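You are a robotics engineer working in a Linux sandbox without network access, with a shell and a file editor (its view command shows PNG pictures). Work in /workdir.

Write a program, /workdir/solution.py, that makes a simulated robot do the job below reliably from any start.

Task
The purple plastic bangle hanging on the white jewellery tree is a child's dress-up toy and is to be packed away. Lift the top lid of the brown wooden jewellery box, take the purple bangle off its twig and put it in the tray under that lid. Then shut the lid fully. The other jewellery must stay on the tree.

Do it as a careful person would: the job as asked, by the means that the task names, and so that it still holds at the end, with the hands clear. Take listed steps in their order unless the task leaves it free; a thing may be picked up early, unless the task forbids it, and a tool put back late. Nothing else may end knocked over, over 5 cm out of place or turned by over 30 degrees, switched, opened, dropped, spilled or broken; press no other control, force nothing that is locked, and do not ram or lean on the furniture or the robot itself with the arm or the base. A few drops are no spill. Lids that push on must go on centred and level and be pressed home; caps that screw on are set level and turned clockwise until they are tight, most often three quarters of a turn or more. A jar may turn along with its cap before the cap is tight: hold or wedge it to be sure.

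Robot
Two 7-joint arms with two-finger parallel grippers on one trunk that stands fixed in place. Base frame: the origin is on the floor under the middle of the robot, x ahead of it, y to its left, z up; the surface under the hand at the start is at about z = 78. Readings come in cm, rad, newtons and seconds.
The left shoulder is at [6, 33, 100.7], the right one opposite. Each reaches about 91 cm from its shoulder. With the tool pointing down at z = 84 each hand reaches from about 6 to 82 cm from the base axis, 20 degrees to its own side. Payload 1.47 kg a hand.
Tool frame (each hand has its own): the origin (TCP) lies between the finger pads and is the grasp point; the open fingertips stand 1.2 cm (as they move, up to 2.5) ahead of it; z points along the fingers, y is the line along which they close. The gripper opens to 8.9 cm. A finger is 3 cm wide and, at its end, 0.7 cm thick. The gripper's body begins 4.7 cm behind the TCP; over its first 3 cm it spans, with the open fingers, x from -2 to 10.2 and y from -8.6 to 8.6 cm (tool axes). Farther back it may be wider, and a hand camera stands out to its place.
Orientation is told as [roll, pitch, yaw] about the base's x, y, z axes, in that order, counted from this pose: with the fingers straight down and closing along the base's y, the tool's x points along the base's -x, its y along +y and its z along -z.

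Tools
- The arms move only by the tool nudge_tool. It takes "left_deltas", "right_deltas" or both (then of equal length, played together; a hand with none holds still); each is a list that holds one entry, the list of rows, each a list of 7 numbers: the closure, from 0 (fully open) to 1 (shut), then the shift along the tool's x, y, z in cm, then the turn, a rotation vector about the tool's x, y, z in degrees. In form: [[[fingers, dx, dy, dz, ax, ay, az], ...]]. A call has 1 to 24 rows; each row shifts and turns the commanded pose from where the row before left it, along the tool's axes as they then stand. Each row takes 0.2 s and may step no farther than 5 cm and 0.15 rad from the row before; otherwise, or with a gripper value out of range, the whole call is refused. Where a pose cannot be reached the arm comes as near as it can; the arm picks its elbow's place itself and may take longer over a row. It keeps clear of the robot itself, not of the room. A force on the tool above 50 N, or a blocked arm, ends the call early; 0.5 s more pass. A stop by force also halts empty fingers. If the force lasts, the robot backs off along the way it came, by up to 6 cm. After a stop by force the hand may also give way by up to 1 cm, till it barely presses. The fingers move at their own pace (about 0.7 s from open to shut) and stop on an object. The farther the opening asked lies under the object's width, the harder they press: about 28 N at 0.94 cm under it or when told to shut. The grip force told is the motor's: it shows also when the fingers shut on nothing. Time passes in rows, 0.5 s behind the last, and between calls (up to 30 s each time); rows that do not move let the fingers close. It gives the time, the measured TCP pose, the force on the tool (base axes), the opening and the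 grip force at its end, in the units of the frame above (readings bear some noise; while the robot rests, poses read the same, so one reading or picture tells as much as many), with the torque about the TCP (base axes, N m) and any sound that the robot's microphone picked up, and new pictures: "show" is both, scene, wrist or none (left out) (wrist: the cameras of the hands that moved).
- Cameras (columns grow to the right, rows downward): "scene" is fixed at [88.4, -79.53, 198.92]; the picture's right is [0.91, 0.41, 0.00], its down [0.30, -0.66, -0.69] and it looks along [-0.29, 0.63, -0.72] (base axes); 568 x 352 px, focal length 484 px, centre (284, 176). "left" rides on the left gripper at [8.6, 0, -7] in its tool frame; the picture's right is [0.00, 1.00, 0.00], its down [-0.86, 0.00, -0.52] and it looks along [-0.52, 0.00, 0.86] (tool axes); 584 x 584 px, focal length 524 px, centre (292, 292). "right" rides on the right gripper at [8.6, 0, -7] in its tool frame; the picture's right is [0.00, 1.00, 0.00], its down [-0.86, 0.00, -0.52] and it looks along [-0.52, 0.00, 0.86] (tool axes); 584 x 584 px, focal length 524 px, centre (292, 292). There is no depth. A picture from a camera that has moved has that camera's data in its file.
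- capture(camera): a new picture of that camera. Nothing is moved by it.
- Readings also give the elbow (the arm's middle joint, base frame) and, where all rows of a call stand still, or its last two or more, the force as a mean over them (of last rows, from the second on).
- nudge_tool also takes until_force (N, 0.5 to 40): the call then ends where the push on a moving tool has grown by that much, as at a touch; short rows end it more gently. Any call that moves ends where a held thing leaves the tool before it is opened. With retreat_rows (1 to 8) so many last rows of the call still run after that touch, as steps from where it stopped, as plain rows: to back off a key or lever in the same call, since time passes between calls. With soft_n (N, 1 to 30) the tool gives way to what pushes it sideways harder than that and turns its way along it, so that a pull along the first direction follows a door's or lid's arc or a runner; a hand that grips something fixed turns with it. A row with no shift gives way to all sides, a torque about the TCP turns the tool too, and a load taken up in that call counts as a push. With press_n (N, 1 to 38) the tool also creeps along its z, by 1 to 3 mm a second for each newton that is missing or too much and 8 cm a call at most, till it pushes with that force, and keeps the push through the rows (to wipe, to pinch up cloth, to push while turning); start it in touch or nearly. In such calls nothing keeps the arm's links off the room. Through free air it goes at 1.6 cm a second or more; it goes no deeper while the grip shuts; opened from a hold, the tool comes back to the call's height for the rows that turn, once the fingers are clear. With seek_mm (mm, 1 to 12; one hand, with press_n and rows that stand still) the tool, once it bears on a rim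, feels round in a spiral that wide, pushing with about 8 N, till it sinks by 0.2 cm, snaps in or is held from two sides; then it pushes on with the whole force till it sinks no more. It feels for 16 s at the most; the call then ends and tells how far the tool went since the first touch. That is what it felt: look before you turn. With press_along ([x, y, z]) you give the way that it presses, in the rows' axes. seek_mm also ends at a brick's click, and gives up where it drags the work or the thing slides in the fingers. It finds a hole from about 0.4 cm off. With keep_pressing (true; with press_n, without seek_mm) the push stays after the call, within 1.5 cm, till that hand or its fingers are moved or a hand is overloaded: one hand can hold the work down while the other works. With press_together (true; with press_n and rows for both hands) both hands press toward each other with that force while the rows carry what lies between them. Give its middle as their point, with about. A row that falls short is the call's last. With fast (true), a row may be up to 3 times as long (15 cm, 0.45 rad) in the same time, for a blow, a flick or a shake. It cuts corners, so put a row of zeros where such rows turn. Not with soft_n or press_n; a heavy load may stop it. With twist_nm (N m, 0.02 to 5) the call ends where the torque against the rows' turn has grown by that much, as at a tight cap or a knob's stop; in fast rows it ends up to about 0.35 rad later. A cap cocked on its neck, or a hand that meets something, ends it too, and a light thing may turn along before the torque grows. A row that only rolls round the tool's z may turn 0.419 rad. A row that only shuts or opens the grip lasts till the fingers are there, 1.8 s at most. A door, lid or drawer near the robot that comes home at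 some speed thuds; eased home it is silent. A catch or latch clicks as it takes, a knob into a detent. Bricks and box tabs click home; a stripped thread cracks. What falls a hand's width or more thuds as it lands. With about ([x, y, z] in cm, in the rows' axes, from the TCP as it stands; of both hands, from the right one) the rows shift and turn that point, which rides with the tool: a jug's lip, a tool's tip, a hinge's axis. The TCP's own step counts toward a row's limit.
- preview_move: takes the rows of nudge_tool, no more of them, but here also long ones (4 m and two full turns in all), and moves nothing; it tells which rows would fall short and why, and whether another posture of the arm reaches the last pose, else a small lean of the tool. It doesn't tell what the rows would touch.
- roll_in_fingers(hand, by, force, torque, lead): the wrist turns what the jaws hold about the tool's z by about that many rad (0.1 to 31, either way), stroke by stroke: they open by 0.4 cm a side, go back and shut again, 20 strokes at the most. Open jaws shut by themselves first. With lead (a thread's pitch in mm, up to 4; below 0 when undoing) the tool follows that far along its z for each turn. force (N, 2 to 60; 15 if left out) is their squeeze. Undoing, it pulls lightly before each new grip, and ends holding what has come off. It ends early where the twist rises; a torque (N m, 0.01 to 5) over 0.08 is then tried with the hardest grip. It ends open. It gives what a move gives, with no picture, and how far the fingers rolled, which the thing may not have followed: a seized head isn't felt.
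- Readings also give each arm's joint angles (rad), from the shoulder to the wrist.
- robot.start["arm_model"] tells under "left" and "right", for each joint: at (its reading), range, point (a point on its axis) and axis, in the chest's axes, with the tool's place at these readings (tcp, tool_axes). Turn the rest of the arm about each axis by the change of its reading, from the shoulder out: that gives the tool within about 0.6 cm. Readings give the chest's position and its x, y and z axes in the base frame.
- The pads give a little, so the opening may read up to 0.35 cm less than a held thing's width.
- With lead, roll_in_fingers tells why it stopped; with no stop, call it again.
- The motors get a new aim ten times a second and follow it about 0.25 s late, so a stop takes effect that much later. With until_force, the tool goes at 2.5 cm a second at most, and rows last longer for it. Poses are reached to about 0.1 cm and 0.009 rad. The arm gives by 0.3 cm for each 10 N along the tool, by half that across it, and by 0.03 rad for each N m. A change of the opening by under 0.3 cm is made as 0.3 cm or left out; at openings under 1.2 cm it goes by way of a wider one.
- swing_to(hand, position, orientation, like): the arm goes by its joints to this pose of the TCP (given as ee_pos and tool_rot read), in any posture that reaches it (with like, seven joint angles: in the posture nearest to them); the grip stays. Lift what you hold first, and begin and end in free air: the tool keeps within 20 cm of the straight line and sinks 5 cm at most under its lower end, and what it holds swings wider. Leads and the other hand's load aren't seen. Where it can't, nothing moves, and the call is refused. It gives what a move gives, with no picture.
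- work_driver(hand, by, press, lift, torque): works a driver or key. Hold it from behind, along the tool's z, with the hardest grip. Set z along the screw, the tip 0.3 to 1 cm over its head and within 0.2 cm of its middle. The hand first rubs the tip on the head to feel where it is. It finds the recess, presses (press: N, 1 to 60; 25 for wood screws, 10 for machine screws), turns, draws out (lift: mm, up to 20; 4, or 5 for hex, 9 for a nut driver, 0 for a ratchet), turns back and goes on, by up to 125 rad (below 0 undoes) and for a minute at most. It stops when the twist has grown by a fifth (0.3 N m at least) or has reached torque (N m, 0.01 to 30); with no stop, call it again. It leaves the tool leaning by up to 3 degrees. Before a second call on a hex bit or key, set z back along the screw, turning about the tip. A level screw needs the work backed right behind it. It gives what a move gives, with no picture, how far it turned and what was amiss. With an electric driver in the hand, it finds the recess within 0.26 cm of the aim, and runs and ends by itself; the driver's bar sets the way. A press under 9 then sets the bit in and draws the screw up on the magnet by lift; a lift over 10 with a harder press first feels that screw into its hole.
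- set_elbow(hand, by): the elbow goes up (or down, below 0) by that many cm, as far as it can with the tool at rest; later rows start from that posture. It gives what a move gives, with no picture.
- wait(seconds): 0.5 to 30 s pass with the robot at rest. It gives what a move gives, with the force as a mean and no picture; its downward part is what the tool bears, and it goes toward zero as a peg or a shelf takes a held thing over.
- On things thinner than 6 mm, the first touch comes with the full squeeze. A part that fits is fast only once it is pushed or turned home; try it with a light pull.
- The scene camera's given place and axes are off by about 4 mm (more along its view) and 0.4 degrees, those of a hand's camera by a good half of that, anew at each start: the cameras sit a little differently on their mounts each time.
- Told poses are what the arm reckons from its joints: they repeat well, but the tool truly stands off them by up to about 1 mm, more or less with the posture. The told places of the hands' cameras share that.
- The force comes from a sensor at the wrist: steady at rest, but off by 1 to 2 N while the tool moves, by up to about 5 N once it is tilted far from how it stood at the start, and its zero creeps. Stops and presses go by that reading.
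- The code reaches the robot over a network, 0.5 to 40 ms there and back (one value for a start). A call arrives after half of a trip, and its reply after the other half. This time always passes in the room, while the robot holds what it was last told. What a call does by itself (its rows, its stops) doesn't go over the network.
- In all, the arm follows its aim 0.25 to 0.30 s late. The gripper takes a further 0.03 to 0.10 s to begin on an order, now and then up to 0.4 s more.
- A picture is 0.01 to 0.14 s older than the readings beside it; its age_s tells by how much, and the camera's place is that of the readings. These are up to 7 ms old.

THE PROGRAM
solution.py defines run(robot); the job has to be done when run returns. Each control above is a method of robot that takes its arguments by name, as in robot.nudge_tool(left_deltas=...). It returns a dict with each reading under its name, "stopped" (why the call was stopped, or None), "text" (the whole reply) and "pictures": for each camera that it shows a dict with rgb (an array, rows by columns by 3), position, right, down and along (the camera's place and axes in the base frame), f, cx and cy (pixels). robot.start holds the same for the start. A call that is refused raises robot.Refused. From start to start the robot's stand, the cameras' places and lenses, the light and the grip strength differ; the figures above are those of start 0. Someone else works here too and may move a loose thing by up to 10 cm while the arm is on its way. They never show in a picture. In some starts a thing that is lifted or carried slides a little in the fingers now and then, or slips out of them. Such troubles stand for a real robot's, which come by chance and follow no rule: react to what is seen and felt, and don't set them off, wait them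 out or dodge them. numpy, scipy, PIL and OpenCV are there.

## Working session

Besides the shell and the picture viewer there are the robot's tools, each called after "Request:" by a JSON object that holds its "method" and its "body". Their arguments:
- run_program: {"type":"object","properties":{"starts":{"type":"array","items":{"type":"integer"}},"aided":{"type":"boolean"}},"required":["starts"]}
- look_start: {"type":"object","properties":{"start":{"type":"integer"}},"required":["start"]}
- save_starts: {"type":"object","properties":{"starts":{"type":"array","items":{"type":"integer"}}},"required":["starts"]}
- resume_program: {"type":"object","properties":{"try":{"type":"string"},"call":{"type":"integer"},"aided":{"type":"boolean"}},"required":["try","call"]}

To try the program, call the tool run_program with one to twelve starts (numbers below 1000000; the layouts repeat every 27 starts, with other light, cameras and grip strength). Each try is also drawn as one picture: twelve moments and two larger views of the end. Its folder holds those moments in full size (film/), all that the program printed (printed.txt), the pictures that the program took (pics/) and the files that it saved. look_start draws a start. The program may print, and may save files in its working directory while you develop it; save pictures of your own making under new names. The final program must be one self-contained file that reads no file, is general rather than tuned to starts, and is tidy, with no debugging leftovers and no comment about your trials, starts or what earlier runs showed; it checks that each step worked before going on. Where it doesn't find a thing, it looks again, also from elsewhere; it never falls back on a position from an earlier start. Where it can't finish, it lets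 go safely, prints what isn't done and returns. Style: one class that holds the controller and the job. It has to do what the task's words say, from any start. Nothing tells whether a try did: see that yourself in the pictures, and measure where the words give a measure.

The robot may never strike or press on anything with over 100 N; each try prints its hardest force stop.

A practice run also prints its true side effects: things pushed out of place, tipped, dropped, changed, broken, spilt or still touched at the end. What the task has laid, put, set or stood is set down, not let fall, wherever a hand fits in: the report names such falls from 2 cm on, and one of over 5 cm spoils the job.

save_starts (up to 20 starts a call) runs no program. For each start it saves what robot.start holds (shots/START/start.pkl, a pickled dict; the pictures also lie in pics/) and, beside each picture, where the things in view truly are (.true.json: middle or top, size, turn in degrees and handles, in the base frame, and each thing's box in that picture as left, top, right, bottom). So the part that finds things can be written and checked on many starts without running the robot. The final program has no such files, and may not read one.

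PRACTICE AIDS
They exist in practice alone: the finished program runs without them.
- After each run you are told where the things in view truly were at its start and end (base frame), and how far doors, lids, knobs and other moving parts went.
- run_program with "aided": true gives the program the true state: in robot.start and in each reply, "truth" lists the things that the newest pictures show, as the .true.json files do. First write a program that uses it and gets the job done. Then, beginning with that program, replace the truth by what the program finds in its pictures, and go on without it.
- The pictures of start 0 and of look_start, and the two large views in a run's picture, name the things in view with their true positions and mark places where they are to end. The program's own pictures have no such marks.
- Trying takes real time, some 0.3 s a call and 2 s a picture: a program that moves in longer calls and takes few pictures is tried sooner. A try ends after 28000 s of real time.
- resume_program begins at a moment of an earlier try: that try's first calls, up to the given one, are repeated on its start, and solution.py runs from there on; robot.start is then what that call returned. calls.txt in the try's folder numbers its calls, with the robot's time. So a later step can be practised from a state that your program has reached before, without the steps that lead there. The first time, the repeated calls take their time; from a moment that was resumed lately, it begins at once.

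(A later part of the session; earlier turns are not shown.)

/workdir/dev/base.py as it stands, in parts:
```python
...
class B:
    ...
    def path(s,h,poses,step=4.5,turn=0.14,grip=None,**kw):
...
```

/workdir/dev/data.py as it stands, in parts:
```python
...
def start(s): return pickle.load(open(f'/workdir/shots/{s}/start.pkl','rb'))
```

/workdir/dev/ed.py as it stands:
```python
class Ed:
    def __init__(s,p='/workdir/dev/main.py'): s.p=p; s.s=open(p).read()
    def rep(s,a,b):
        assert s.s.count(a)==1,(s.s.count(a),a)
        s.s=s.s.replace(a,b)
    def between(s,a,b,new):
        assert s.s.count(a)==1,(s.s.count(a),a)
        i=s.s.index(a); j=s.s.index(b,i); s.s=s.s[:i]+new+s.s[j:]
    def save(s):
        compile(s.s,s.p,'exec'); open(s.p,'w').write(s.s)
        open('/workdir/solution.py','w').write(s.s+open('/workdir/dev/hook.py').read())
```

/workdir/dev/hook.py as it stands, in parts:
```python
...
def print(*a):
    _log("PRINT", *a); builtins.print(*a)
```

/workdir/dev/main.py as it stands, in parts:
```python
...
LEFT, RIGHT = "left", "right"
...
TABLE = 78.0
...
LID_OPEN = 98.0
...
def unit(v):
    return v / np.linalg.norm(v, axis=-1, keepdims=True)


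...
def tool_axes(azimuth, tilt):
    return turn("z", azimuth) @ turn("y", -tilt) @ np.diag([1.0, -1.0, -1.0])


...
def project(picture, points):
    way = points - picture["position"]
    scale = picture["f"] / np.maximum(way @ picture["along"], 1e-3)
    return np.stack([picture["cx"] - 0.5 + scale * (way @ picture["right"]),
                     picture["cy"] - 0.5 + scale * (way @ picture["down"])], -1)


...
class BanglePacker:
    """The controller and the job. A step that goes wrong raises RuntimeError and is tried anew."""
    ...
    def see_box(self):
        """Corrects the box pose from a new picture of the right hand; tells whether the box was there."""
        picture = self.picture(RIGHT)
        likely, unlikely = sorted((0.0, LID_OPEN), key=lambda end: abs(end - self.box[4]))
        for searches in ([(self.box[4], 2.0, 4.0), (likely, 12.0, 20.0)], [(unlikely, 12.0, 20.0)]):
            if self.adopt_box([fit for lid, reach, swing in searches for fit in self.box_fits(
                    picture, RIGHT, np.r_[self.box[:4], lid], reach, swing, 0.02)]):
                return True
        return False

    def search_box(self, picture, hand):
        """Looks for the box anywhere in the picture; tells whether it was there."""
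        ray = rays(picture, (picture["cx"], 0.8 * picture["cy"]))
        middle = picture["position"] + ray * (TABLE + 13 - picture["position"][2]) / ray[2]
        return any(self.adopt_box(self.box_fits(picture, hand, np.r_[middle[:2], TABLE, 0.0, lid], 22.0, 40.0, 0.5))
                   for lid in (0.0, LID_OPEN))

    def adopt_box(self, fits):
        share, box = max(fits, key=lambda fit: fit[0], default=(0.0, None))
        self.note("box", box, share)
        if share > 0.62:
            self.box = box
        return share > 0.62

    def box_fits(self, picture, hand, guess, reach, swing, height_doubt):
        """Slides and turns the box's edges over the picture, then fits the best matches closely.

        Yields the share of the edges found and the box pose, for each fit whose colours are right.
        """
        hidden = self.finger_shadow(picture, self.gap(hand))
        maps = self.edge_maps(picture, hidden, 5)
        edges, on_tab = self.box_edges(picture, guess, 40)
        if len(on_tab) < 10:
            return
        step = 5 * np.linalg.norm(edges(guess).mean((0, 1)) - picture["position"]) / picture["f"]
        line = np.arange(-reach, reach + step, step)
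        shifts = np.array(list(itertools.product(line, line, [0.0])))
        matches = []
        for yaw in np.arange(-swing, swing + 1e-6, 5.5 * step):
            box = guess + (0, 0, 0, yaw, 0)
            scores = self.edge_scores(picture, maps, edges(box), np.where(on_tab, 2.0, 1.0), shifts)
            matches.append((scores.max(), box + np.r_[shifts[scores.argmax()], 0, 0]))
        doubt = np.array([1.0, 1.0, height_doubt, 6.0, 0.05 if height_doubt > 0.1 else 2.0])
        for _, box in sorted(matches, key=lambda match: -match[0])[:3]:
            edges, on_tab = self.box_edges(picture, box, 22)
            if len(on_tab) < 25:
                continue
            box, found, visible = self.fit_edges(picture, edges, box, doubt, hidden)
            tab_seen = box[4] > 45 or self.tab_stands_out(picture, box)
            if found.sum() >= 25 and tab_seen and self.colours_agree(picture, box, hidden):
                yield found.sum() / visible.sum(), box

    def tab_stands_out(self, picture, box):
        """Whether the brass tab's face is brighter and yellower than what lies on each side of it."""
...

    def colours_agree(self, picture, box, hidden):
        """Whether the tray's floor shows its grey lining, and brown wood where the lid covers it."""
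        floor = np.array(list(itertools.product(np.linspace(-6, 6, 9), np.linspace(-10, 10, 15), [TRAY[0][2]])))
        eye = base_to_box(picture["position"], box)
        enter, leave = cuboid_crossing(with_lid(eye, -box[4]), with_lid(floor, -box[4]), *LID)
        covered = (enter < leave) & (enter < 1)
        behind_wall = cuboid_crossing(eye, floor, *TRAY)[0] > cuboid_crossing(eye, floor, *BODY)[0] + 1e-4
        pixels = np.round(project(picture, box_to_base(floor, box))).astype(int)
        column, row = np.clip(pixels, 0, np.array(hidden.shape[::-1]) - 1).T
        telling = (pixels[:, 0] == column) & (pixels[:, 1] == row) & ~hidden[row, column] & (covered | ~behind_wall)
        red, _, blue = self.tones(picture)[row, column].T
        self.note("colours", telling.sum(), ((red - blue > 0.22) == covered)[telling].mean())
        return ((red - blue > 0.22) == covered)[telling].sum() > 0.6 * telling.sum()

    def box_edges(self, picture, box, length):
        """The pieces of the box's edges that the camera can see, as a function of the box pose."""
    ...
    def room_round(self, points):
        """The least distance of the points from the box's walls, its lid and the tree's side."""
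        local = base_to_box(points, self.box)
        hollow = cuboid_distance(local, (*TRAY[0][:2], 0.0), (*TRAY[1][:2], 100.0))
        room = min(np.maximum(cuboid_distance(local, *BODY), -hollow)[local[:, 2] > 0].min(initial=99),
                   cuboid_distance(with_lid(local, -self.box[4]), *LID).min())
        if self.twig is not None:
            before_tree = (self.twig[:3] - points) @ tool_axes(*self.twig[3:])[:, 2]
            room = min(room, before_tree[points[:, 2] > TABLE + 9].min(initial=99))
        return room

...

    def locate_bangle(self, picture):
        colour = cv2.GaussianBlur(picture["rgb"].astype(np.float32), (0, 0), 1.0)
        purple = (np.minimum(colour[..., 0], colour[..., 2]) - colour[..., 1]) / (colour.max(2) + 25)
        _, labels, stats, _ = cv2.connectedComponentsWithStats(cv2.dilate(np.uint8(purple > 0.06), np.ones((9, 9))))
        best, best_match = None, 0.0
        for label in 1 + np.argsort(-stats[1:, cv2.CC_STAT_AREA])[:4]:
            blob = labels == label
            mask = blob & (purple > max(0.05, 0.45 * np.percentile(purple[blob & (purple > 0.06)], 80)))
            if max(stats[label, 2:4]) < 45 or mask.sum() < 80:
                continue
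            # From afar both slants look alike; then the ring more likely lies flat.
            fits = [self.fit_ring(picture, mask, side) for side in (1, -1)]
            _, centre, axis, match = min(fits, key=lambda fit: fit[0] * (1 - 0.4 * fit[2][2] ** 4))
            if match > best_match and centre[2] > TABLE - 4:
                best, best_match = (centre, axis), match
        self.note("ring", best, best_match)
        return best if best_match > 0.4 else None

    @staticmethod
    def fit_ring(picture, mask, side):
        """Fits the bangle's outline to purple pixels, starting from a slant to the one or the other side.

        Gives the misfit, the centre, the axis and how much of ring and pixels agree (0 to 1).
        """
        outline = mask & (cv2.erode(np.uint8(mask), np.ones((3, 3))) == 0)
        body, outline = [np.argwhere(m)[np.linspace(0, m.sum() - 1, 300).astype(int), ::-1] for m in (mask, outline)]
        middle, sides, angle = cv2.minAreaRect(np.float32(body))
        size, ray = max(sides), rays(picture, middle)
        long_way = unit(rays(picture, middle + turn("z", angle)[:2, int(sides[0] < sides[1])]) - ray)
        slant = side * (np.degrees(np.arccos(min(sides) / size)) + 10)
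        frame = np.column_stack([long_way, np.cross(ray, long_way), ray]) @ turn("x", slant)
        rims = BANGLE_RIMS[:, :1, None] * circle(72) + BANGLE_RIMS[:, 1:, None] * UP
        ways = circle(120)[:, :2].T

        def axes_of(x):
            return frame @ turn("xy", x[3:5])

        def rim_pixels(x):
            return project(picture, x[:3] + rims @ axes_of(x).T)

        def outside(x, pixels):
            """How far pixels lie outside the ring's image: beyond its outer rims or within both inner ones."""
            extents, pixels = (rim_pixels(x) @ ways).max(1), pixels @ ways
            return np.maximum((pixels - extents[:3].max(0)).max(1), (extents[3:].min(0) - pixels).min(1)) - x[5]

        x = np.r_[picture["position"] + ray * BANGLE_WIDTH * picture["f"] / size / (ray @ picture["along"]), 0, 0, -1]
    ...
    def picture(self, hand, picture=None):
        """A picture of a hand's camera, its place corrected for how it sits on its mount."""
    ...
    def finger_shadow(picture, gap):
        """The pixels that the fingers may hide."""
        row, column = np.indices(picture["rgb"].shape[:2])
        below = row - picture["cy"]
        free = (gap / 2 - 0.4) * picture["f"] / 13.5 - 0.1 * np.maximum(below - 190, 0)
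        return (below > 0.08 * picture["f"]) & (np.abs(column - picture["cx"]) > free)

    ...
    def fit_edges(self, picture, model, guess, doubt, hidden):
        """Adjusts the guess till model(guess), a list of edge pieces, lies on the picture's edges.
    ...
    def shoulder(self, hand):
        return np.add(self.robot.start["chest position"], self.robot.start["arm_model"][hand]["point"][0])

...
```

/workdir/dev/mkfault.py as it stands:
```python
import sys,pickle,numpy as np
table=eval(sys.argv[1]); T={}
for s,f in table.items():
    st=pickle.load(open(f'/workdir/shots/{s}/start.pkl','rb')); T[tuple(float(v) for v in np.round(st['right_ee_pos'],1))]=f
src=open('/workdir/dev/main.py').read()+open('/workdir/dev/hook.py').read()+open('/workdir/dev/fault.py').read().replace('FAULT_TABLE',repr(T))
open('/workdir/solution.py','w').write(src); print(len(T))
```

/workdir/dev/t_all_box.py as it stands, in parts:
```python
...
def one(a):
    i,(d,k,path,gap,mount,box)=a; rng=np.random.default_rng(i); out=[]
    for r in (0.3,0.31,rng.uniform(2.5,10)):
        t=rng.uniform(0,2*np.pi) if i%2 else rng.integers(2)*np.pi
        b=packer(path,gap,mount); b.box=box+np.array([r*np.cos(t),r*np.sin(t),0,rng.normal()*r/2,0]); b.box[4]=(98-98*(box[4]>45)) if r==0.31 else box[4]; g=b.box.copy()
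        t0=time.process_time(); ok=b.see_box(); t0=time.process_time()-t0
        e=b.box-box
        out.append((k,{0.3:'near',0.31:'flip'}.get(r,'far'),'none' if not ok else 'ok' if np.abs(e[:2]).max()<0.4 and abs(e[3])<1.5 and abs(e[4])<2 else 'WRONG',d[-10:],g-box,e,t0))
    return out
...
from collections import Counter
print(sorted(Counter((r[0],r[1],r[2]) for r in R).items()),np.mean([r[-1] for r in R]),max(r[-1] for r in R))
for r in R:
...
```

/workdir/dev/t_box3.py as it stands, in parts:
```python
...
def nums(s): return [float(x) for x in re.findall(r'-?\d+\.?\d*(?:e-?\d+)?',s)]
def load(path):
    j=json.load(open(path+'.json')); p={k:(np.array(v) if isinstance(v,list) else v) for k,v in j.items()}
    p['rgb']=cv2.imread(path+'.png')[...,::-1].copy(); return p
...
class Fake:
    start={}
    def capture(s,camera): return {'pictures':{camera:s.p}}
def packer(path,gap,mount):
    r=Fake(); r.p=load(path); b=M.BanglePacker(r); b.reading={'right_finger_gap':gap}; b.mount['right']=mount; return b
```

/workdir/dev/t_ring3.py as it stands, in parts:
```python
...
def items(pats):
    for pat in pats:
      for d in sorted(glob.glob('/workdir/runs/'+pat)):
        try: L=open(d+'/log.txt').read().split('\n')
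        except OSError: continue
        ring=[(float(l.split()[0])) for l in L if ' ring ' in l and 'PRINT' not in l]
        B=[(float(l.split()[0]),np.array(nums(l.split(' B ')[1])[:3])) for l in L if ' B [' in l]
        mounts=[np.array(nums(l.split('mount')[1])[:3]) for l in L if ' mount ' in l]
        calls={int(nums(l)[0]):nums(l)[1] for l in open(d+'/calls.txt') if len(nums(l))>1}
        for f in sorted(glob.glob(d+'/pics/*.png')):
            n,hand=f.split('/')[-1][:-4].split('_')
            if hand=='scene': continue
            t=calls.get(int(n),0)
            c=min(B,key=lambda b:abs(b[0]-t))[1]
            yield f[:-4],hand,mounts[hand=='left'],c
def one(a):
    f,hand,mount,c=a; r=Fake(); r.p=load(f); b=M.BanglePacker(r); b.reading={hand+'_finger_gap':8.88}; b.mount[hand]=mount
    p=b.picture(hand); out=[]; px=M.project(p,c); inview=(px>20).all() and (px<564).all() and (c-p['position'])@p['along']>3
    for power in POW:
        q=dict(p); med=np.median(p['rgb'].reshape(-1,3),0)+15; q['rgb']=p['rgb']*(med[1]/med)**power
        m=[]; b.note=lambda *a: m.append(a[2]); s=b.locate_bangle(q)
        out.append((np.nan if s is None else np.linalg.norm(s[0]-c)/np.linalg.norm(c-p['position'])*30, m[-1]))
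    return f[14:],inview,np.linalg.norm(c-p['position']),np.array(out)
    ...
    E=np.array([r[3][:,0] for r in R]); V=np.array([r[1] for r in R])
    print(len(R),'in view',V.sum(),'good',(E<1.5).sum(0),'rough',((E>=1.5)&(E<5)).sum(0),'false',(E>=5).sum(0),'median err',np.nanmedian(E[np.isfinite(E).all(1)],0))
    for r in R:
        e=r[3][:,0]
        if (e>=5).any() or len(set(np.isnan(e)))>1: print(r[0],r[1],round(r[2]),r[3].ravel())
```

View /tmp/v.png

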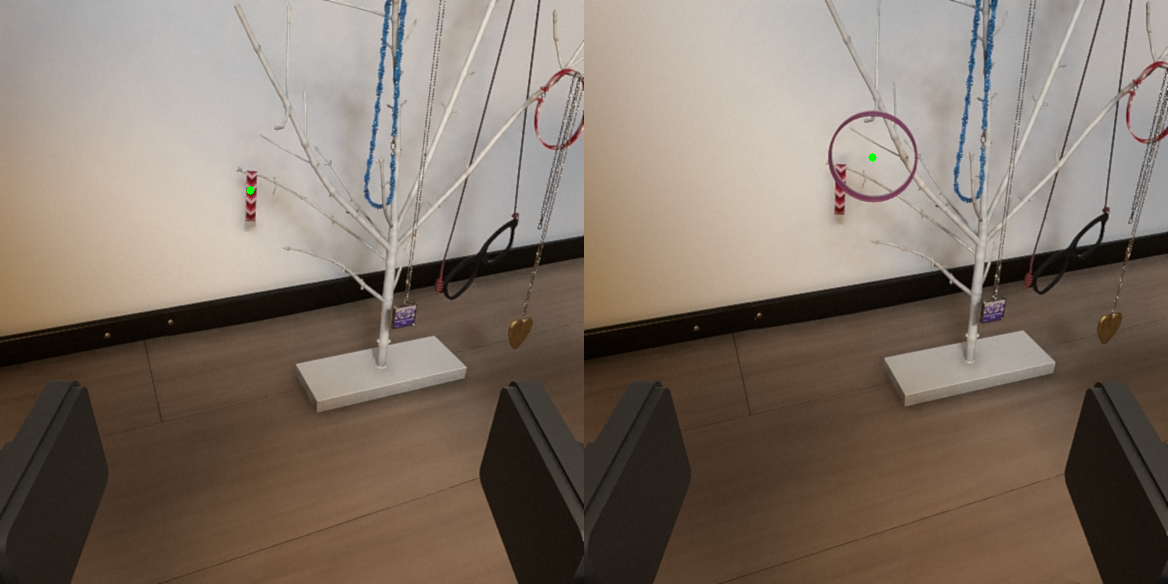

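```bash
cd /workdir/dev; cp main.py main_v2.py; python3 - <<'E'
from ed import Ed
e=Ed()
e.rep('''        _, labels, stats, _ = cv2.connectedComponentsWithStats(''','''        # A thin ring takes on some of the brown behind it.
        purple -= 0.4 * np.minimum(cv2.morphologyEx(purple, cv2.MORPH_OPEN, np.ones((7, 7))), 0)
        _, labels, stats, _ = cv2.connectedComponentsWithStats(''')
e.rep('''            if match > best_match and centre[2] > TABLE - 4:
''','''            edge_on = abs(axis @ unit(centre - picture["position"])) < 0.2
            if match > best_match and centre[2] > TABLE - 4 and not edge_on:
''')
e.save()
s=open('t_ring3.py').read()
s=s.replace('''        calls={int(nums(l)[0]):nums(l)[1] for l in open(d+'/calls.txt') if len(nums(l))>1}
''','''        caps=iter([nums(l)[1] for l in open(d+'/calls.txt') if 'capture' in l])
''').replace("t=calls.get(int(n),0)","t=0 if n=='000' else next(caps)")
s=s.replace('''        q=dict(p); med=np.median(p['rgb'].reshape(-1,3),0)+15; q['rgb']=p['rgb']*(med[1]/med)**power
''','''        q=dict(p); q['rgb']=np.clip(p['rgb']*np.array(power[1]),0,255); b=__import__(power[0]).BanglePacker(r)
''')
s=s.replace('''    for r in R:
        e=r[3][:,0]
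        if (e>=5).any() or len(set(np.isnan(e)))>1: print''','''    for r in [r for r in R if (r[3][:,0]>=5).any() or (r[3][0,0]<5 and not r[3][1,0]<5)][:30]: print''')
open('t_ring3.py','w').write(s)
E
cd ..; OMP_NUM_THREADS=1 OPENBLAS_NUM_THREADS=1 timeout 570 python3 dev/t_ring3.py '(("main_v2",1),("main",1))' '017_*' '016_*' '011_*' '013_start[57]' '012_*' '010_*'
```

```text
771 in view 514 good [375 379] rough [18 11] false [4 3] median err [0.24 0.23]
017_start4/pics/038_right True 69 [0.45 0.94  nan 0.03]
017_start4/pics/057_right True 62 [6.2  0.64 6.08 0.65]
016_start1/pics/037_right True 77 [0.38 0.85  nan 0.  ]
016_start3/pics/042_right True 61 [5.83 0.64 5.54 0.67]
016_start4/pics/038_right True 69 [0.92 1.    nan 0.01]
016_start4/pics/058_right True 62 [7.55 0.66 7.55 0.66]
011_start1/pics/066_right True 62 [8.37 0.56 2.64 0.64]
010_start19/pics/041_left True 12 [0.37 0.98  nan 0.  ]
010_start21/pics/041_left True 11 [1.07 0.84  nan 0.  ]
010_start21/pics/052_left True 11 [0.84 0.88  nan 0.  ]
010_start21/pics/063_left True 11 [0.65 0.9   nan 0.  ]
010_start23/pics/041_left True 12 [0.29 0.87  nan 0.  ]
010_start23/pics/052_left True 12 [0.41 0.86  nan 0.  ]
010_start24/pics/043_left True 12 [0.48 1.    nan 0.  ]
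010_start24/pics/054_left True 12 [0.49 1.    nan 0.  ]
010_start24/pics/065_left True 12 [0.31 0.96  nan 0.  ]
010_start24/pics/076_left True 11 [0.35 0.76  nan 0.  ]
```

```bash
cd /workdir/dev; python3 - <<'E'
from ed import Ed
e=Ed()
e.rep('''            edge_on = abs(axis @ unit(centre - picture["position"])) < 0.2
            if match > best_match and centre[2] > TABLE - 4 and not edge_on:
''','''            way = centre - picture["position"]
            mere_streak = np.linalg.norm(way) > 25 and abs(axis @ unit(way)) < 0.2
            if match > best_match and centre[2] > TABLE - 4 and not mere_streak:
''')
e.save()
s=open('t_ring3.py').read()
s=s.replace("            yield f[:-4]","            if hand=='left' and n!='000': yield f[:-4]").replace("(r[3][0,0]<5 and not r[3][1,0]<5)][:30]","(r[3][::2,0]<5).sum()>(r[3][1::2,0]<5).sum()][:14]")
open('t_ring3.py','w').write(s)
E
cd ..; OMP_NUM_THREADS=1 OPENBLAS_NUM_THREADS=1 timeout 578 python3 dev/t_ring3.py '[(m,g) for g in (1,(0.96,1,1.06),(1.04,1,0.93)) for m in ("main_v2","main")]' '017_*' '016_*' '011_*' '013_start[57]' '012_*' '010_*'
```

```text
266 in view 213 good [204 213 200 206 189 207] rough [0 0 0 0 4 2] false [ 0  0 11  1  0  0] median err [0.26 0.25 0.23 0.23 0.27 0.26]
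017_start3/pics/052_left False 45 [  nan  0.     nan  0.   54.37  0.82   nan  0.     nan  0.     nan  0.  ]
017_start3/pics/080_left False 45 [  nan  0.     nan  0.   55.53  0.74   nan  0.     nan  0.     nan  0.  ]
017_start3/pics/096_left False 48 [  nan  0.     nan  0.   49.17  0.69   nan  0.     nan  0.     nan  0.  ]
017_start3/pics/107_left False 45 [  nan  0.     nan  0.   48.03  0.86   nan  0.     nan  0.     nan  0.  ]
017_start3/pics/122_left False 48 [  nan  0.     nan  0.   45.35  0.81   nan  0.     nan  0.     nan  0.  ]
017_start3/pics/132_left False 45 [  nan  0.     nan  0.   47.72  0.81   nan  0.     nan  0.     nan  0.  ]
017_start4/pics/042_left True 50 [ 0.09  0.86  0.09  0.86 11.42  0.41   nan  0.07  0.09  0.88  0.09  0.89]
016_start7/pics/029_left True 49 [ 0.25  0.71  0.25  0.71 15.81  0.69 17.4   0.67  0.23  0.73  0.23  0.72]
011_start5/pics/025_left True 45 [ 0.13  0.85  0.13  0.83 40.94  0.85  0.17  0.83  0.24  0.83  0.14  0.89]
012_start31/pics/025_left True 50 [ 0.21  0.81  0.21  0.81 16.3   0.53  0.16  0.72  0.43  0.45  0.25  0.47]
010_start17/pics/025_left True 45 [ 0.19  0.75  0.19  0.75 42.75  0.79   nan  0.14  0.07  0.86  0.08  0.86]
```

```bash
cd /workdir/dev; python3 - <<'E'
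from ed import Ed
e=Ed()
e.between('''            way = centre - picture["position"]
''','''                best, best_match = (centre, axis), match''','''            way = centre - picture["position"]
            mere_streak = np.linalg.norm(way) > 25 and abs(axis @ unit(way)) < 0.2
            in_reach = centre[2] > TABLE - 4 and np.linalg.norm(centre - self.shoulder(LEFT)) < 95
            if match > best_match and in_reach and not mere_streak:
''')
e.save()
s=open('t_box3.py').read().replace("    start={}","    start=pickle.load(open('/workdir/shots/0/start.pkl','rb'))"); open('t_box3.py','w').write(s)
s=open('t_ring3.py').read().replace("(r[3][::2,0]<5).sum()>(r[3][1::2,0]<5).sum()][:14]","(r[3][0,0]<5 and not (r[3][:,0]<5).all())][:25]"); open('t_ring3.py','w').write(s)
E
cd ..; OMP_NUM_THREADS=1 OPENBLAS_NUM_THREADS=1 timeout 578 python3 dev/t_ring3.py '[("main",g) for g in (1,(0.96,1,1.06),(1.04,1,0.93),(1,0.95,1))]' '017_*' '016_*' '011_*' '013_start[57]' '012_*' '010_*'
```

```text
266 in view 213 good [213 207 207 179] rough [0 0 2 0] false [0 0 0 2] median err [0.26 0.23 0.27 0.25]
017_start3/pics/047_left True 47 [0.33 0.94 0.24 1.    nan 0.   0.24 1.  ]
017_start3/pics/075_left True 47 [0.15 0.5  0.17 0.99  nan 0.11 0.33 0.97]
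017_start3/pics/102_left True 47 [0.32 0.92 0.25 1.    nan 0.   0.21 0.94]
017_start4/pics/042_left True 50 [0.09 0.86  nan 0.07 0.09 0.89  nan 0.35]
017_start4/pics/045_left True 24 [0.23 1.   0.22 0.97 0.23 1.    nan 0.03]
017_start4/pics/048_left True 17 [0.37 1.   0.21 0.99 0.38 0.98  nan 0.17]
016_start4/pics/042_left True 50 [ 0.15  0.83   nan  0.32  0.13  0.87 15.17  0.42]
016_start4/pics/045_left True 25 [0.2  1.   0.19 0.96 0.24 1.    nan 0.03]
016_start4/pics/048_left True 17 [0.29 0.98 0.29 0.98 0.23 0.97  nan 0.08]
011_start4/pics/026_left True 50 [0.1  0.85  nan 0.01 0.09 0.91  nan 0.31]
011_start4/pics/029_left True 24 [0.21 1.   0.17 0.95 0.21 1.    nan 0.03]
011_start4/pics/032_left True 17 [0.25 0.99 0.16 0.99 0.29 0.96  nan 0.35]
012_start27/pics/026_left True 42 [0.07 0.97 0.06 0.88 0.06 0.95  nan 0.34]
012_start27/pics/042_left True 11 [0.26 0.88 0.26 0.89  nan 0.22 0.24 0.89]
012_start28/pics/026_left True 50 [0.14 0.85 0.08 0.8  0.06 0.92  nan 0.06]
012_start28/pics/029_left True 25 [0.28 1.   0.28 1.   0.2  1.    nan 0.26]
012_start28/pics/031_left True 18 [0.35 0.97 0.13 0.99 0.23 0.98  nan 0.26]
012_start31/pics/025_left True 50 [0.21 0.81 0.16 0.72 0.25 0.47  nan 0.09]
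012_start31/pics/028_left True 25 [0.25 1.   0.24 1.   0.23 1.    nan 0.08]
012_start31/pics/030_left True 17 [0.28 0.98 0.27 0.98 0.39 0.99  nan 0.06]
012_start34/pics/025_left True 49 [0.25 0.83 0.22 0.79 0.28 0.46  nan 0.1 ]
012_start34/pics/028_left True 24 [0.32 1.   0.29 1.   0.33 1.    nan 0.3 ]
012_start35/pics/025_left True 45 [0.18 0.79 0.41 0.74 0.23 0.49  nan 0.04]
012_start35/pics/028_left True 24 [0.3  1.   0.32 1.   0.3  1.    nan 0.21]
012_start38/pics/025_left True 45 [0.1  0.87 0.08 0.75 0.09 0.92  nan 0.04]
```

```bash
cd /workdir/dev; cp main.py main_v3.py; python3 - <<'E'
from ed import Ed
e=Ed()
e.between('''    def locate_bangle(self, picture):''','''            # From afar both''','''    @staticmethod
    def purple_patches(picture):
        """The largest purple patches, by a mild and by a strict measure, as cameras differ in colour cast."""
        colour = cv2.GaussianBlur(picture["rgb"].astype(np.float32), (0, 0), 1.0)
        purple = (np.minimum(colour[..., 0], colour[..., 2]) - colour[..., 1]) / (colour.max(2) + 25)
        # A thin ring takes on some of the brown behind it.
        purple -= 0.4 * np.minimum(cv2.morphologyEx(purple, cv2.MORPH_OPEN, np.ones((7, 7))), 0)
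        for level in (0.06, 0.12):
            joined = cv2.dilate(np.uint8(purple > level), np.ones((9, 9)))
            _, labels, stats, _ = cv2.connectedComponentsWithStats(joined)
            for label in 1 + np.argsort(-stats[1:, cv2.CC_STAT_AREA])[:4]:
                blob = labels == label
                mask = blob & (purple > max(level - 0.01, 0.45 * np.percentile(purple[blob & (purple > level)], 80)))
                if max(stats[label, 2:4]) >= 45 and mask.sum() >= 80:
                    yield mask

    def locate_bangle(self, picture):
        best, best_match = None, 0.0
        for mask in self.purple_patches(picture):
''')
e.rep('''                best, best_match = (centre, axis), match
''','''                best, best_match = (centre, axis), match
            if best_match > 0.8:
                break
''')
e.save()
s=open('t_ring3.py').read().replace("'median err'","'max',np.nanmax(np.where(E<1.5,E,0),0),'median err'").replace("[:25]","[:12]"); open('t_ring3.py','w').write(s)
E
cd ..; OMP_NUM_THREADS=1 OPENBLAS_NUM_THREADS=1 timeout 578 python3 dev/t_ring3.py '[("main",g) for g in (1,(0.96,1,1.06),(1.04,1,0.93),(1,0.95,1),(1,1.05,1))]' '017_*' '016_*' '011_*' '013_start[57]' '012_*' '010_*'
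```

```text
266 in view 213 good [213 212 208 213 213] rough [0 0 2 0 0] false [0 0 0 0 0] max [1.15 1.15 1.46 1.11 1.26] median err [0.25 0.22 0.25 0.24 0.26]
017_start3/pics/047_left True 47 [0.33 0.94 0.24 1.    nan 0.   0.24 1.   0.39 0.85]
017_start3/pics/075_left True 47 [0.15 0.5  0.17 0.99  nan 0.11 0.33 0.97 0.15 0.47]
017_start3/pics/102_left True 47 [0.32 0.92 0.25 1.    nan 0.   0.21 0.94 0.27 0.61]
010_start25/pics/025_left True 45 [0.31 1.    nan 0.12 0.32 0.85 0.33 0.85 0.32 0.87]
```

```bash
cd /workdir; python3 dev/mkfault.py "{3:('drop',(-1.0,9.0,21.0,-180.0,0.0),'box'), 6:('drop',(7.0,2.0),'twig')}"
```

```text
2
```

Request:
{"method": "run_program", "body": {"starts": [3,6], "aided": true}}

```text
start 3: the program ran to its end; ended at 112 s after 51 calls; force stops 0; side effects: none; picture: runs/018_start3/film.png
truly, at the start (base frame, cm): jewellery box lid middle [44.0, -9.0, 90.9], turned to -0.0 degrees (shut 0.0, open 98.0); purple bangle middle [82.4, 16.7, 109.0], turned -113.0 degrees; top tray of the jewellery box top [44.0, -9.0, 87.4], turned -90.0 degrees; upper drawer of the jewellery box middle [42.0, -9.0, 84.1], slid to 0.0 (shut 0.0, open 10.0); jewellery box middle [44.0, -9.0, 84.2], turned -90.0 degrees
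truly, at the end (base frame, cm): jewellery box lid middle [43.7, -9.1, 90.9], turned to -0.0 degrees (shut 0.0, open 98.0); purple bangle middle [43.3, -8.3, 88.0], turned 106.0 degrees; top tray of the jewellery box top [43.8, -9.1, 87.4], turned -90.0 degrees; upper drawer of the jewellery box middle [41.8, -9.1, 84.1], slid to 0.0 (shut 0.0, open 10.0); jewellery box middle [43.8, -9.1, 84.2], turned -90.0 degrees; lower drawer of the jewellery box middle [41.8, -9.1, 79.9], slid to 0.0 (shut 0.0, open 10.0); twig offcut middle [56.5, 29.4, 78.2], turned -82.0 degrees; pencil middle [60.0, 15.0, 78.4], turned -82.0 degrees; twig offcut middle [60.9, 38.6, 78.2], turned -60.0 degrees; twig offcut middle [65.8, 32.4, 78.4], turned -140.0 degrees
truly, parts that move: jewellery box lid turns from 0 (shut) to 98 (open) degrees: -0 at the start, -0 to 98 on the way, -0 at the end; upper drawer of the jewellery box slides from 0 (shut) to 100 (open) mm: 0 at the start, 0 to 0 on the way, 0 at the end; lower drawer of the jewellery box slides from 0 (shut) to 100 (open) mm: 0 at the start, 0 to 0 on the way, 0 at the end
Trying to put the bangle in the tray: INJECTED drop
Done: the bangle lies in the tray and the lid is shut.

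start 6: the program ran to its end; ended at 80 s after 46 calls; force stops 0; side effects: the machine was left at fault (fault jewellery tree); picture: runs/018_start6/film.png
truly, at the start (base frame, cm): jewellery box lid middle [44.0, -9.0, 90.9], turned to -0.0 degrees (shut 0.0, open 98.0); purple bangle middle [82.4, 16.7, 109.0], turned -113.0 degrees; top tray of the jewellery box top [44.0, -9.0, 87.4], turned -90.0 degrees
truly, at the end (base frame, cm): jewellery box lid middle [53.2, -9.1, 98.0], turned to 98.0 degrees (shut 0.0, open 98.0); purple bangle middle [85.0, 15.3, 78.6], turned -114.0 degrees; top tray of the jewellery box top [44.0, -9.0, 87.4], turned -90.0 degrees; twig offcut middle [56.5, 29.4, 78.2], turned -82.0 degrees; pencil middle [60.0, 15.0, 78.4], turned -82.0 degrees; twig offcut middle [60.9, 38.6, 78.2], turned -60.0 degrees; upper drawer of the jewellery box middle [42.1, -9.0, 84.1], slid to 0.0 (shut 0.0, open 10.0); jewellery box middle [44.0, -9.0, 84.2], turned -90.0 degrees
truly, parts that move: jewellery box lid turns from 0 (shut) to 98 (open) degrees: -0 at the start, -0 to 98 on the way, 98 at the end; upper drawer of the jewellery box slides from 0 (shut) to 100 (open) mm: 0 at the start, 0 to 0 on the way, 0 at the end; lower drawer of the jewellery box slides from 0 (shut) to 100 (open) mm: 0 at the start, 0 to 0 on the way, 0 at the end
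Trying to open the lid: the tab is not where it was seen
Trying to put the bangle in the tray: INJECTED drop
Trying to put the bangle in the tray: the hand has no room there
Trying to put the bangle in the tray: the hand has no room there
Trying to put the bangle in the tray: the hand has no room there
Trying to put the bangle in the tray: the hand has no room there
Not done: put the bangle in the tray; shut the lid.
```

```bash
cd /workdir; head -50 runs/018_start6/log.txt | grep -v move | cut -c1-100 | awk '{printf "%s; ", $0}' | sed -E 's/(\.[0-9]{2})[0-9]+/\1/g'; python3 - <<'E'
import cv2,numpy as np,glob
f=sorted(glob.glob('/workdir/runs/018_start6/pics/*_right.png')); print(f[:6])
cv2.imwrite('/tmp/v.png',np.hstack([cv2.imread(f[2]),cv2.imread(f[4])]))
E
```

```text
0 fault (np.float64(28.1), np.float64(-15.5), np.float64(129.8)) ('drop', (7.0, 2.0), 'twig'); 0.0 mount [ 0.04 -0.29  0.11] 0.83; 0.0 tab 0.51; 0.0 colours 135 1.0; 0.0 tab 0.51; 0.0 colours 135 1.0; 0.0 tab 0.51; 0.0 colours 135 1.0; 0.0 box [44.15 -8.92 78.07 -0.31 -0.  ] 0.90; 0.0 mount [ 0.2  -0.2  -0.02] 0.87; 10.3 tab 0.63; 10.3 colours 135 1.0; 10.3 tab 0.63; 10.3 colours 135 1.0; 10.3 tab 0.63; 10.3 colours 135 1.0; 10.3 tab 0.63; 10.3 colours 135 1.0; 10.3 tab 0.63; 10.3 colours 135 1.0; 10.3 tab 0.63; 10.3 colours 135 1.0; 10.3 box [43.79 -9.08 78.01 -0.32 -0.52] 0.96; 12.7 tab 0.59; 12.7 colours 135 1.0; 12.7 tab 0.60; 12.7 colours 135 1.0; 12.7 tab 0.59; 12.7 colours 135 1.0; 12.7 tab 0.59; 12.7 colours 135 1.0; 12.7 tab 0.59; 12.7 colours 135 1.0; 12.7 tab 0.59; 12.7 colours 135 1.0; 12.7 box [43.95 -9.08 77.95 -0.22 -0.76] 0.61; 12.7 colours 120 0.0; 12.7 colours 120 0.0; 12.7 colours 120 0.0; 12.7 box None 0.0; PRINT Trying to open the lid: the tab is not where it was seen; 18.3 tab 0.60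; 18.3 colours 135 1.0; 18.3 tab 0.60; ['/workdir/runs/018_start6/pics/000_right.png', '/workdir/runs/018_start6/pics/005_right.png', '/workdir/runs/018_start6/pics/007_right.png', '/workdir/runs/018_start6/pics/011_right.png', '/workdir/runs/018_start6/pics/013_right.png', '/workdir/runs/018_start6/pics/027_right.png']
```

View /tmp/v.png

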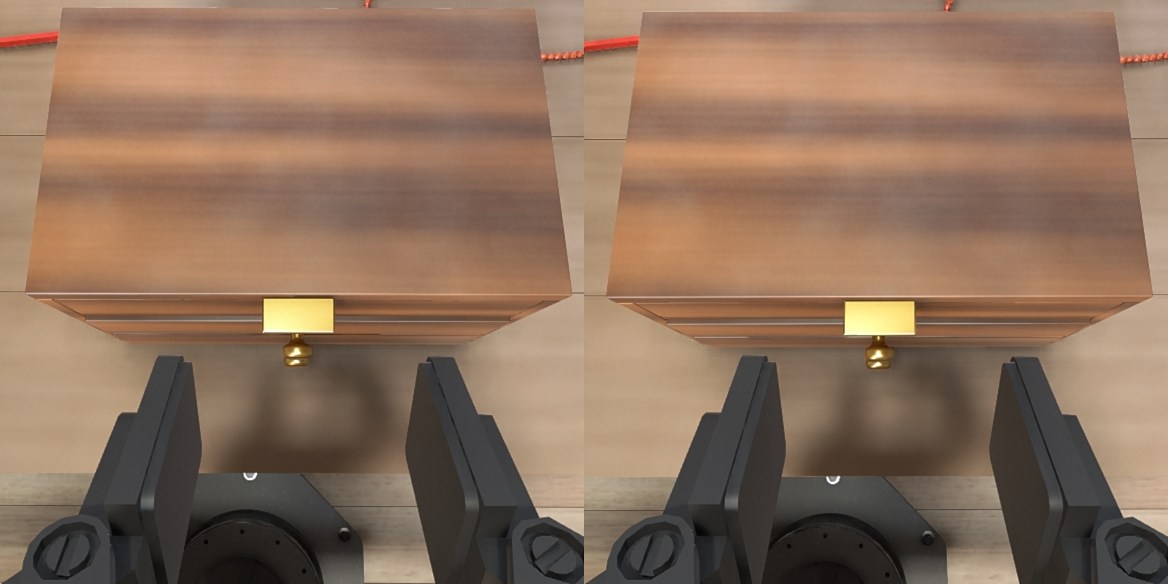

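```bash
cd /workdir; grep ' box ' runs/018_start6/log.txt | cut -c1-60 | head -8; cat > /tmp/k.py <<'E'
import sys; sys.path.insert(0,'/workdir/dev')
from t_box3 import *
b=packer('/workdir/runs/018_start6/pics/007_right',5.0,np.array([0.04,-0.29,0.11])); p=b.picture('right'); hid=b.finger_shadow(p,5.0); ims=[]
for box,dz in ((np.array([43.95,-9.08,78.01,-.22,-.5]),0.02),(np.array([43.95,-9.08,78.01,-.22,0]),0.3)):
    e,t=b.box_edges(p,box,22); x,f,v=b.fit_edges(p,e,box,np.array([1,1,dz,6,2.]),hid); print(x,f.sum(),v.sum())
    im=p['rgb'][...,::-1].copy()
    for (a,c),ff,vv in zip(M.project(p,e(x)),f,v):
        if vv: cv2.line(im,tuple(np.int32(np.round(a)).tolist()),tuple(np.int32(np.round(c)).tolist()),(0,255,0) if ff else (255,0,0),1)
    ims.append(im[:400])
cv2.imwrite('/tmp/v.png',np.hstack(ims))
E
python3 /tmp/k.py
```

```text
0.0 box [44.15 -8.92 78.07 -0.31 -0.  ] 0.9056603773584906
10.3 box [43.79 -9.08 78.01 -0.32 -0.52] 0.9629629629629629
12.7 box [43.95 -9.08 77.95 -0.22 -0.76] 0.6132075471698113
12.7 box None 0.0
18.3 box [43.83 -9.06 77.95 -0.17 -0.22] 0.8928571428571429
20.5 box [43.9  -9.09 77.89 -0.42 -0.32] 0.7264150943396226
45.4 box [43.94 -8.85 77.95 -0.21 98.39] 0.7987012987012987
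[44.12 -9.09 78.02 -0.21 -3.13] 66 86
[43.93 -9.07 77.72 -0.16  0.31] 99 106
```

View /tmp/v.png

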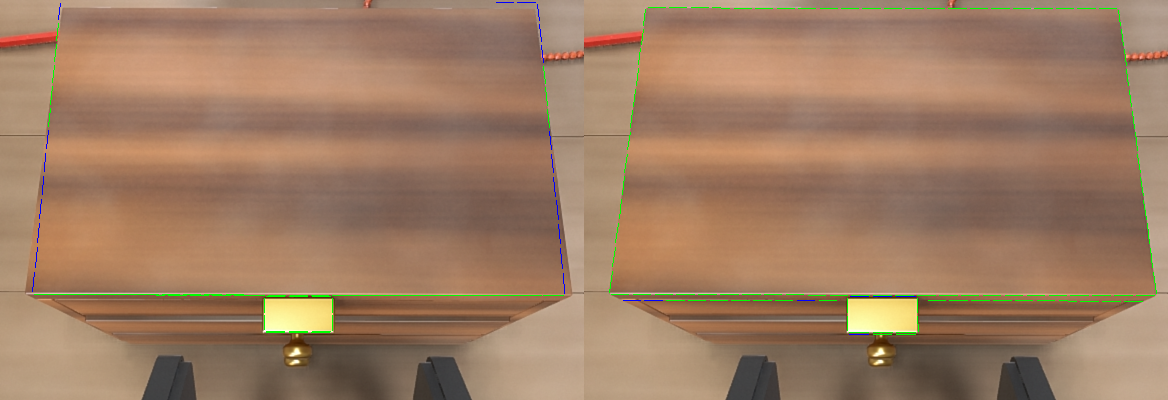

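```bash
cd /workdir/dev; python3 - <<'E'
from ed import Ed
e=Ed()
e.between('''        for searches in ([(self.box[4], 2.0, 4.0)''','''    def search_box''','''        for searches in ([(self.box[4], 2.0, 4.0, 2.0), (likely, 12.0, 20.0)], [(unlikely, 12.0, 20.0)]):
            if self.adopt_box([fit for lid, *ranges in searches
                               for fit in self.box_fits(picture, RIGHT, np.r_[self.box[:4], lid], *ranges)]):
                return True
        return False

''')
e.rep("np.r_[middle[:2], TABLE, 0.0, lid], 22.0, 40.0, 0.5))","np.r_[middle[:2], TABLE, 0.0, lid], 22.0, 40.0))")
e.rep("def box_fits(self, picture, hand, guess, reach, swing, height_doubt):","def box_fits(self, picture, hand, guess, reach, swing, lid_doubt=0.2):")
e.rep('''        doubt = np.array([1.0, 1.0, height_doubt, 6.0, 0.05 if height_doubt > 0.1 else 2.0])
''','''        doubt = np.array([1.0, 1.0, 0.3, 6.0, lid_doubt])
''')
e.rep('''            tab_seen = box[4] > 45 or self.tab_stands_out(picture, box)
            if found.sum() >= 25 and tab_seen and self.colours_agree(picture, box, hidden):
''','''            possible = found.sum() >= 25 and -1.0 < box[4] < LID_OPEN + 2
            if possible and (box[4] > 45 or self.tab_stands_out(picture, box)) and self.tray_agrees(picture, box, hidden):
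''')
e.rep("def colours_agree(","def tray_agrees(")
e.rep('''            before_tree = (self.twig[:3] - points) @ tool_axes(*self.twig[3:])[:, 2]
''','''            before_tree = (self.twig[:3] - points) @ tool_axes(*self.twig[3:])[:, 2]
            before_tree[points[:, 2] < self.twig[2] - 8] += 7.0  # the twig stands out from the rest of the tree
''')
e.save()
s=open('t_all_box.py').read()
s=s.replace("t0=time.process_time(); ok","sh=[]; b.note=lambda k,*a: sh.append(a[-1]) if k=='box' else 0; t0=time.process_time(); ok").replace("g-box,e,t0))","g-box,e,sh[-1],b.box,t0))")
s=s.replace("for r in R:\n    if r[2]!='ok': print(r)","for r in [r for r in R if r[2]!='ok'][:10]: print(r)\nfor k in (1,2,3,7,8):\n    Q=[r for r in R if r[0]==k]; X=np.array([r[7] for r in Q]); print(k,'share',np.percentile([r[6] for r in Q],[0,10,50]),'z',np.percentile(X[:,2],[0,50,100]),'lid',np.percentile(X[:,4],[0,50,100]))")
s=s.replace("print(sorted(Counter((r[0],r[1],r[2])","print(sorted(Counter((r[2],)")
s+='''
b=packer('/workdir/runs/018_start6/pics/007_right',5.0,np.array([0.04,-0.29,0.11])); b.box=np.array([43.79,-9.08,78.01,-0.32,-0.52]); b.note=lambda k,*a: print(*a) if k=='box' else 0; b.see_box()
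'''
open('t_all_box.py','w').write(s)
E
cd ..; OMP_NUM_THREADS=1 OPENBLAS_NUM_THREADS=1 timeout 578 python3 dev/t_all_box.py
```

```text
40 [0.27 0.4  0.31 0.49 0.6 ] [] 0.79
[(('ok',), 405)] 1.3635587585382716 4.198390633000031
1 share [0.91 0.93 0.95] z [77.75 77.9  78.18] lid [-0.53  0.04  0.8 ]
2 share [0.82 0.88 0.93] z [77.66 77.86 78.3 ] lid [-0.43  0.18  0.28]
3 share [0.79 0.82 0.87] z [77.78 77.94 78.19] lid [97.66 97.97 98.32]
7 share [0.78 0.82 0.86] z [77.76 77.85 77.98] lid [97.57 98.02 98.44]
8 share [0.86 0.89 0.94] z [77.68 77.86 78.35] lid [-0.09  0.19  0.29]
[43.93 -9.07 77.73 -0.15  0.29] 0.9433962264150944
```

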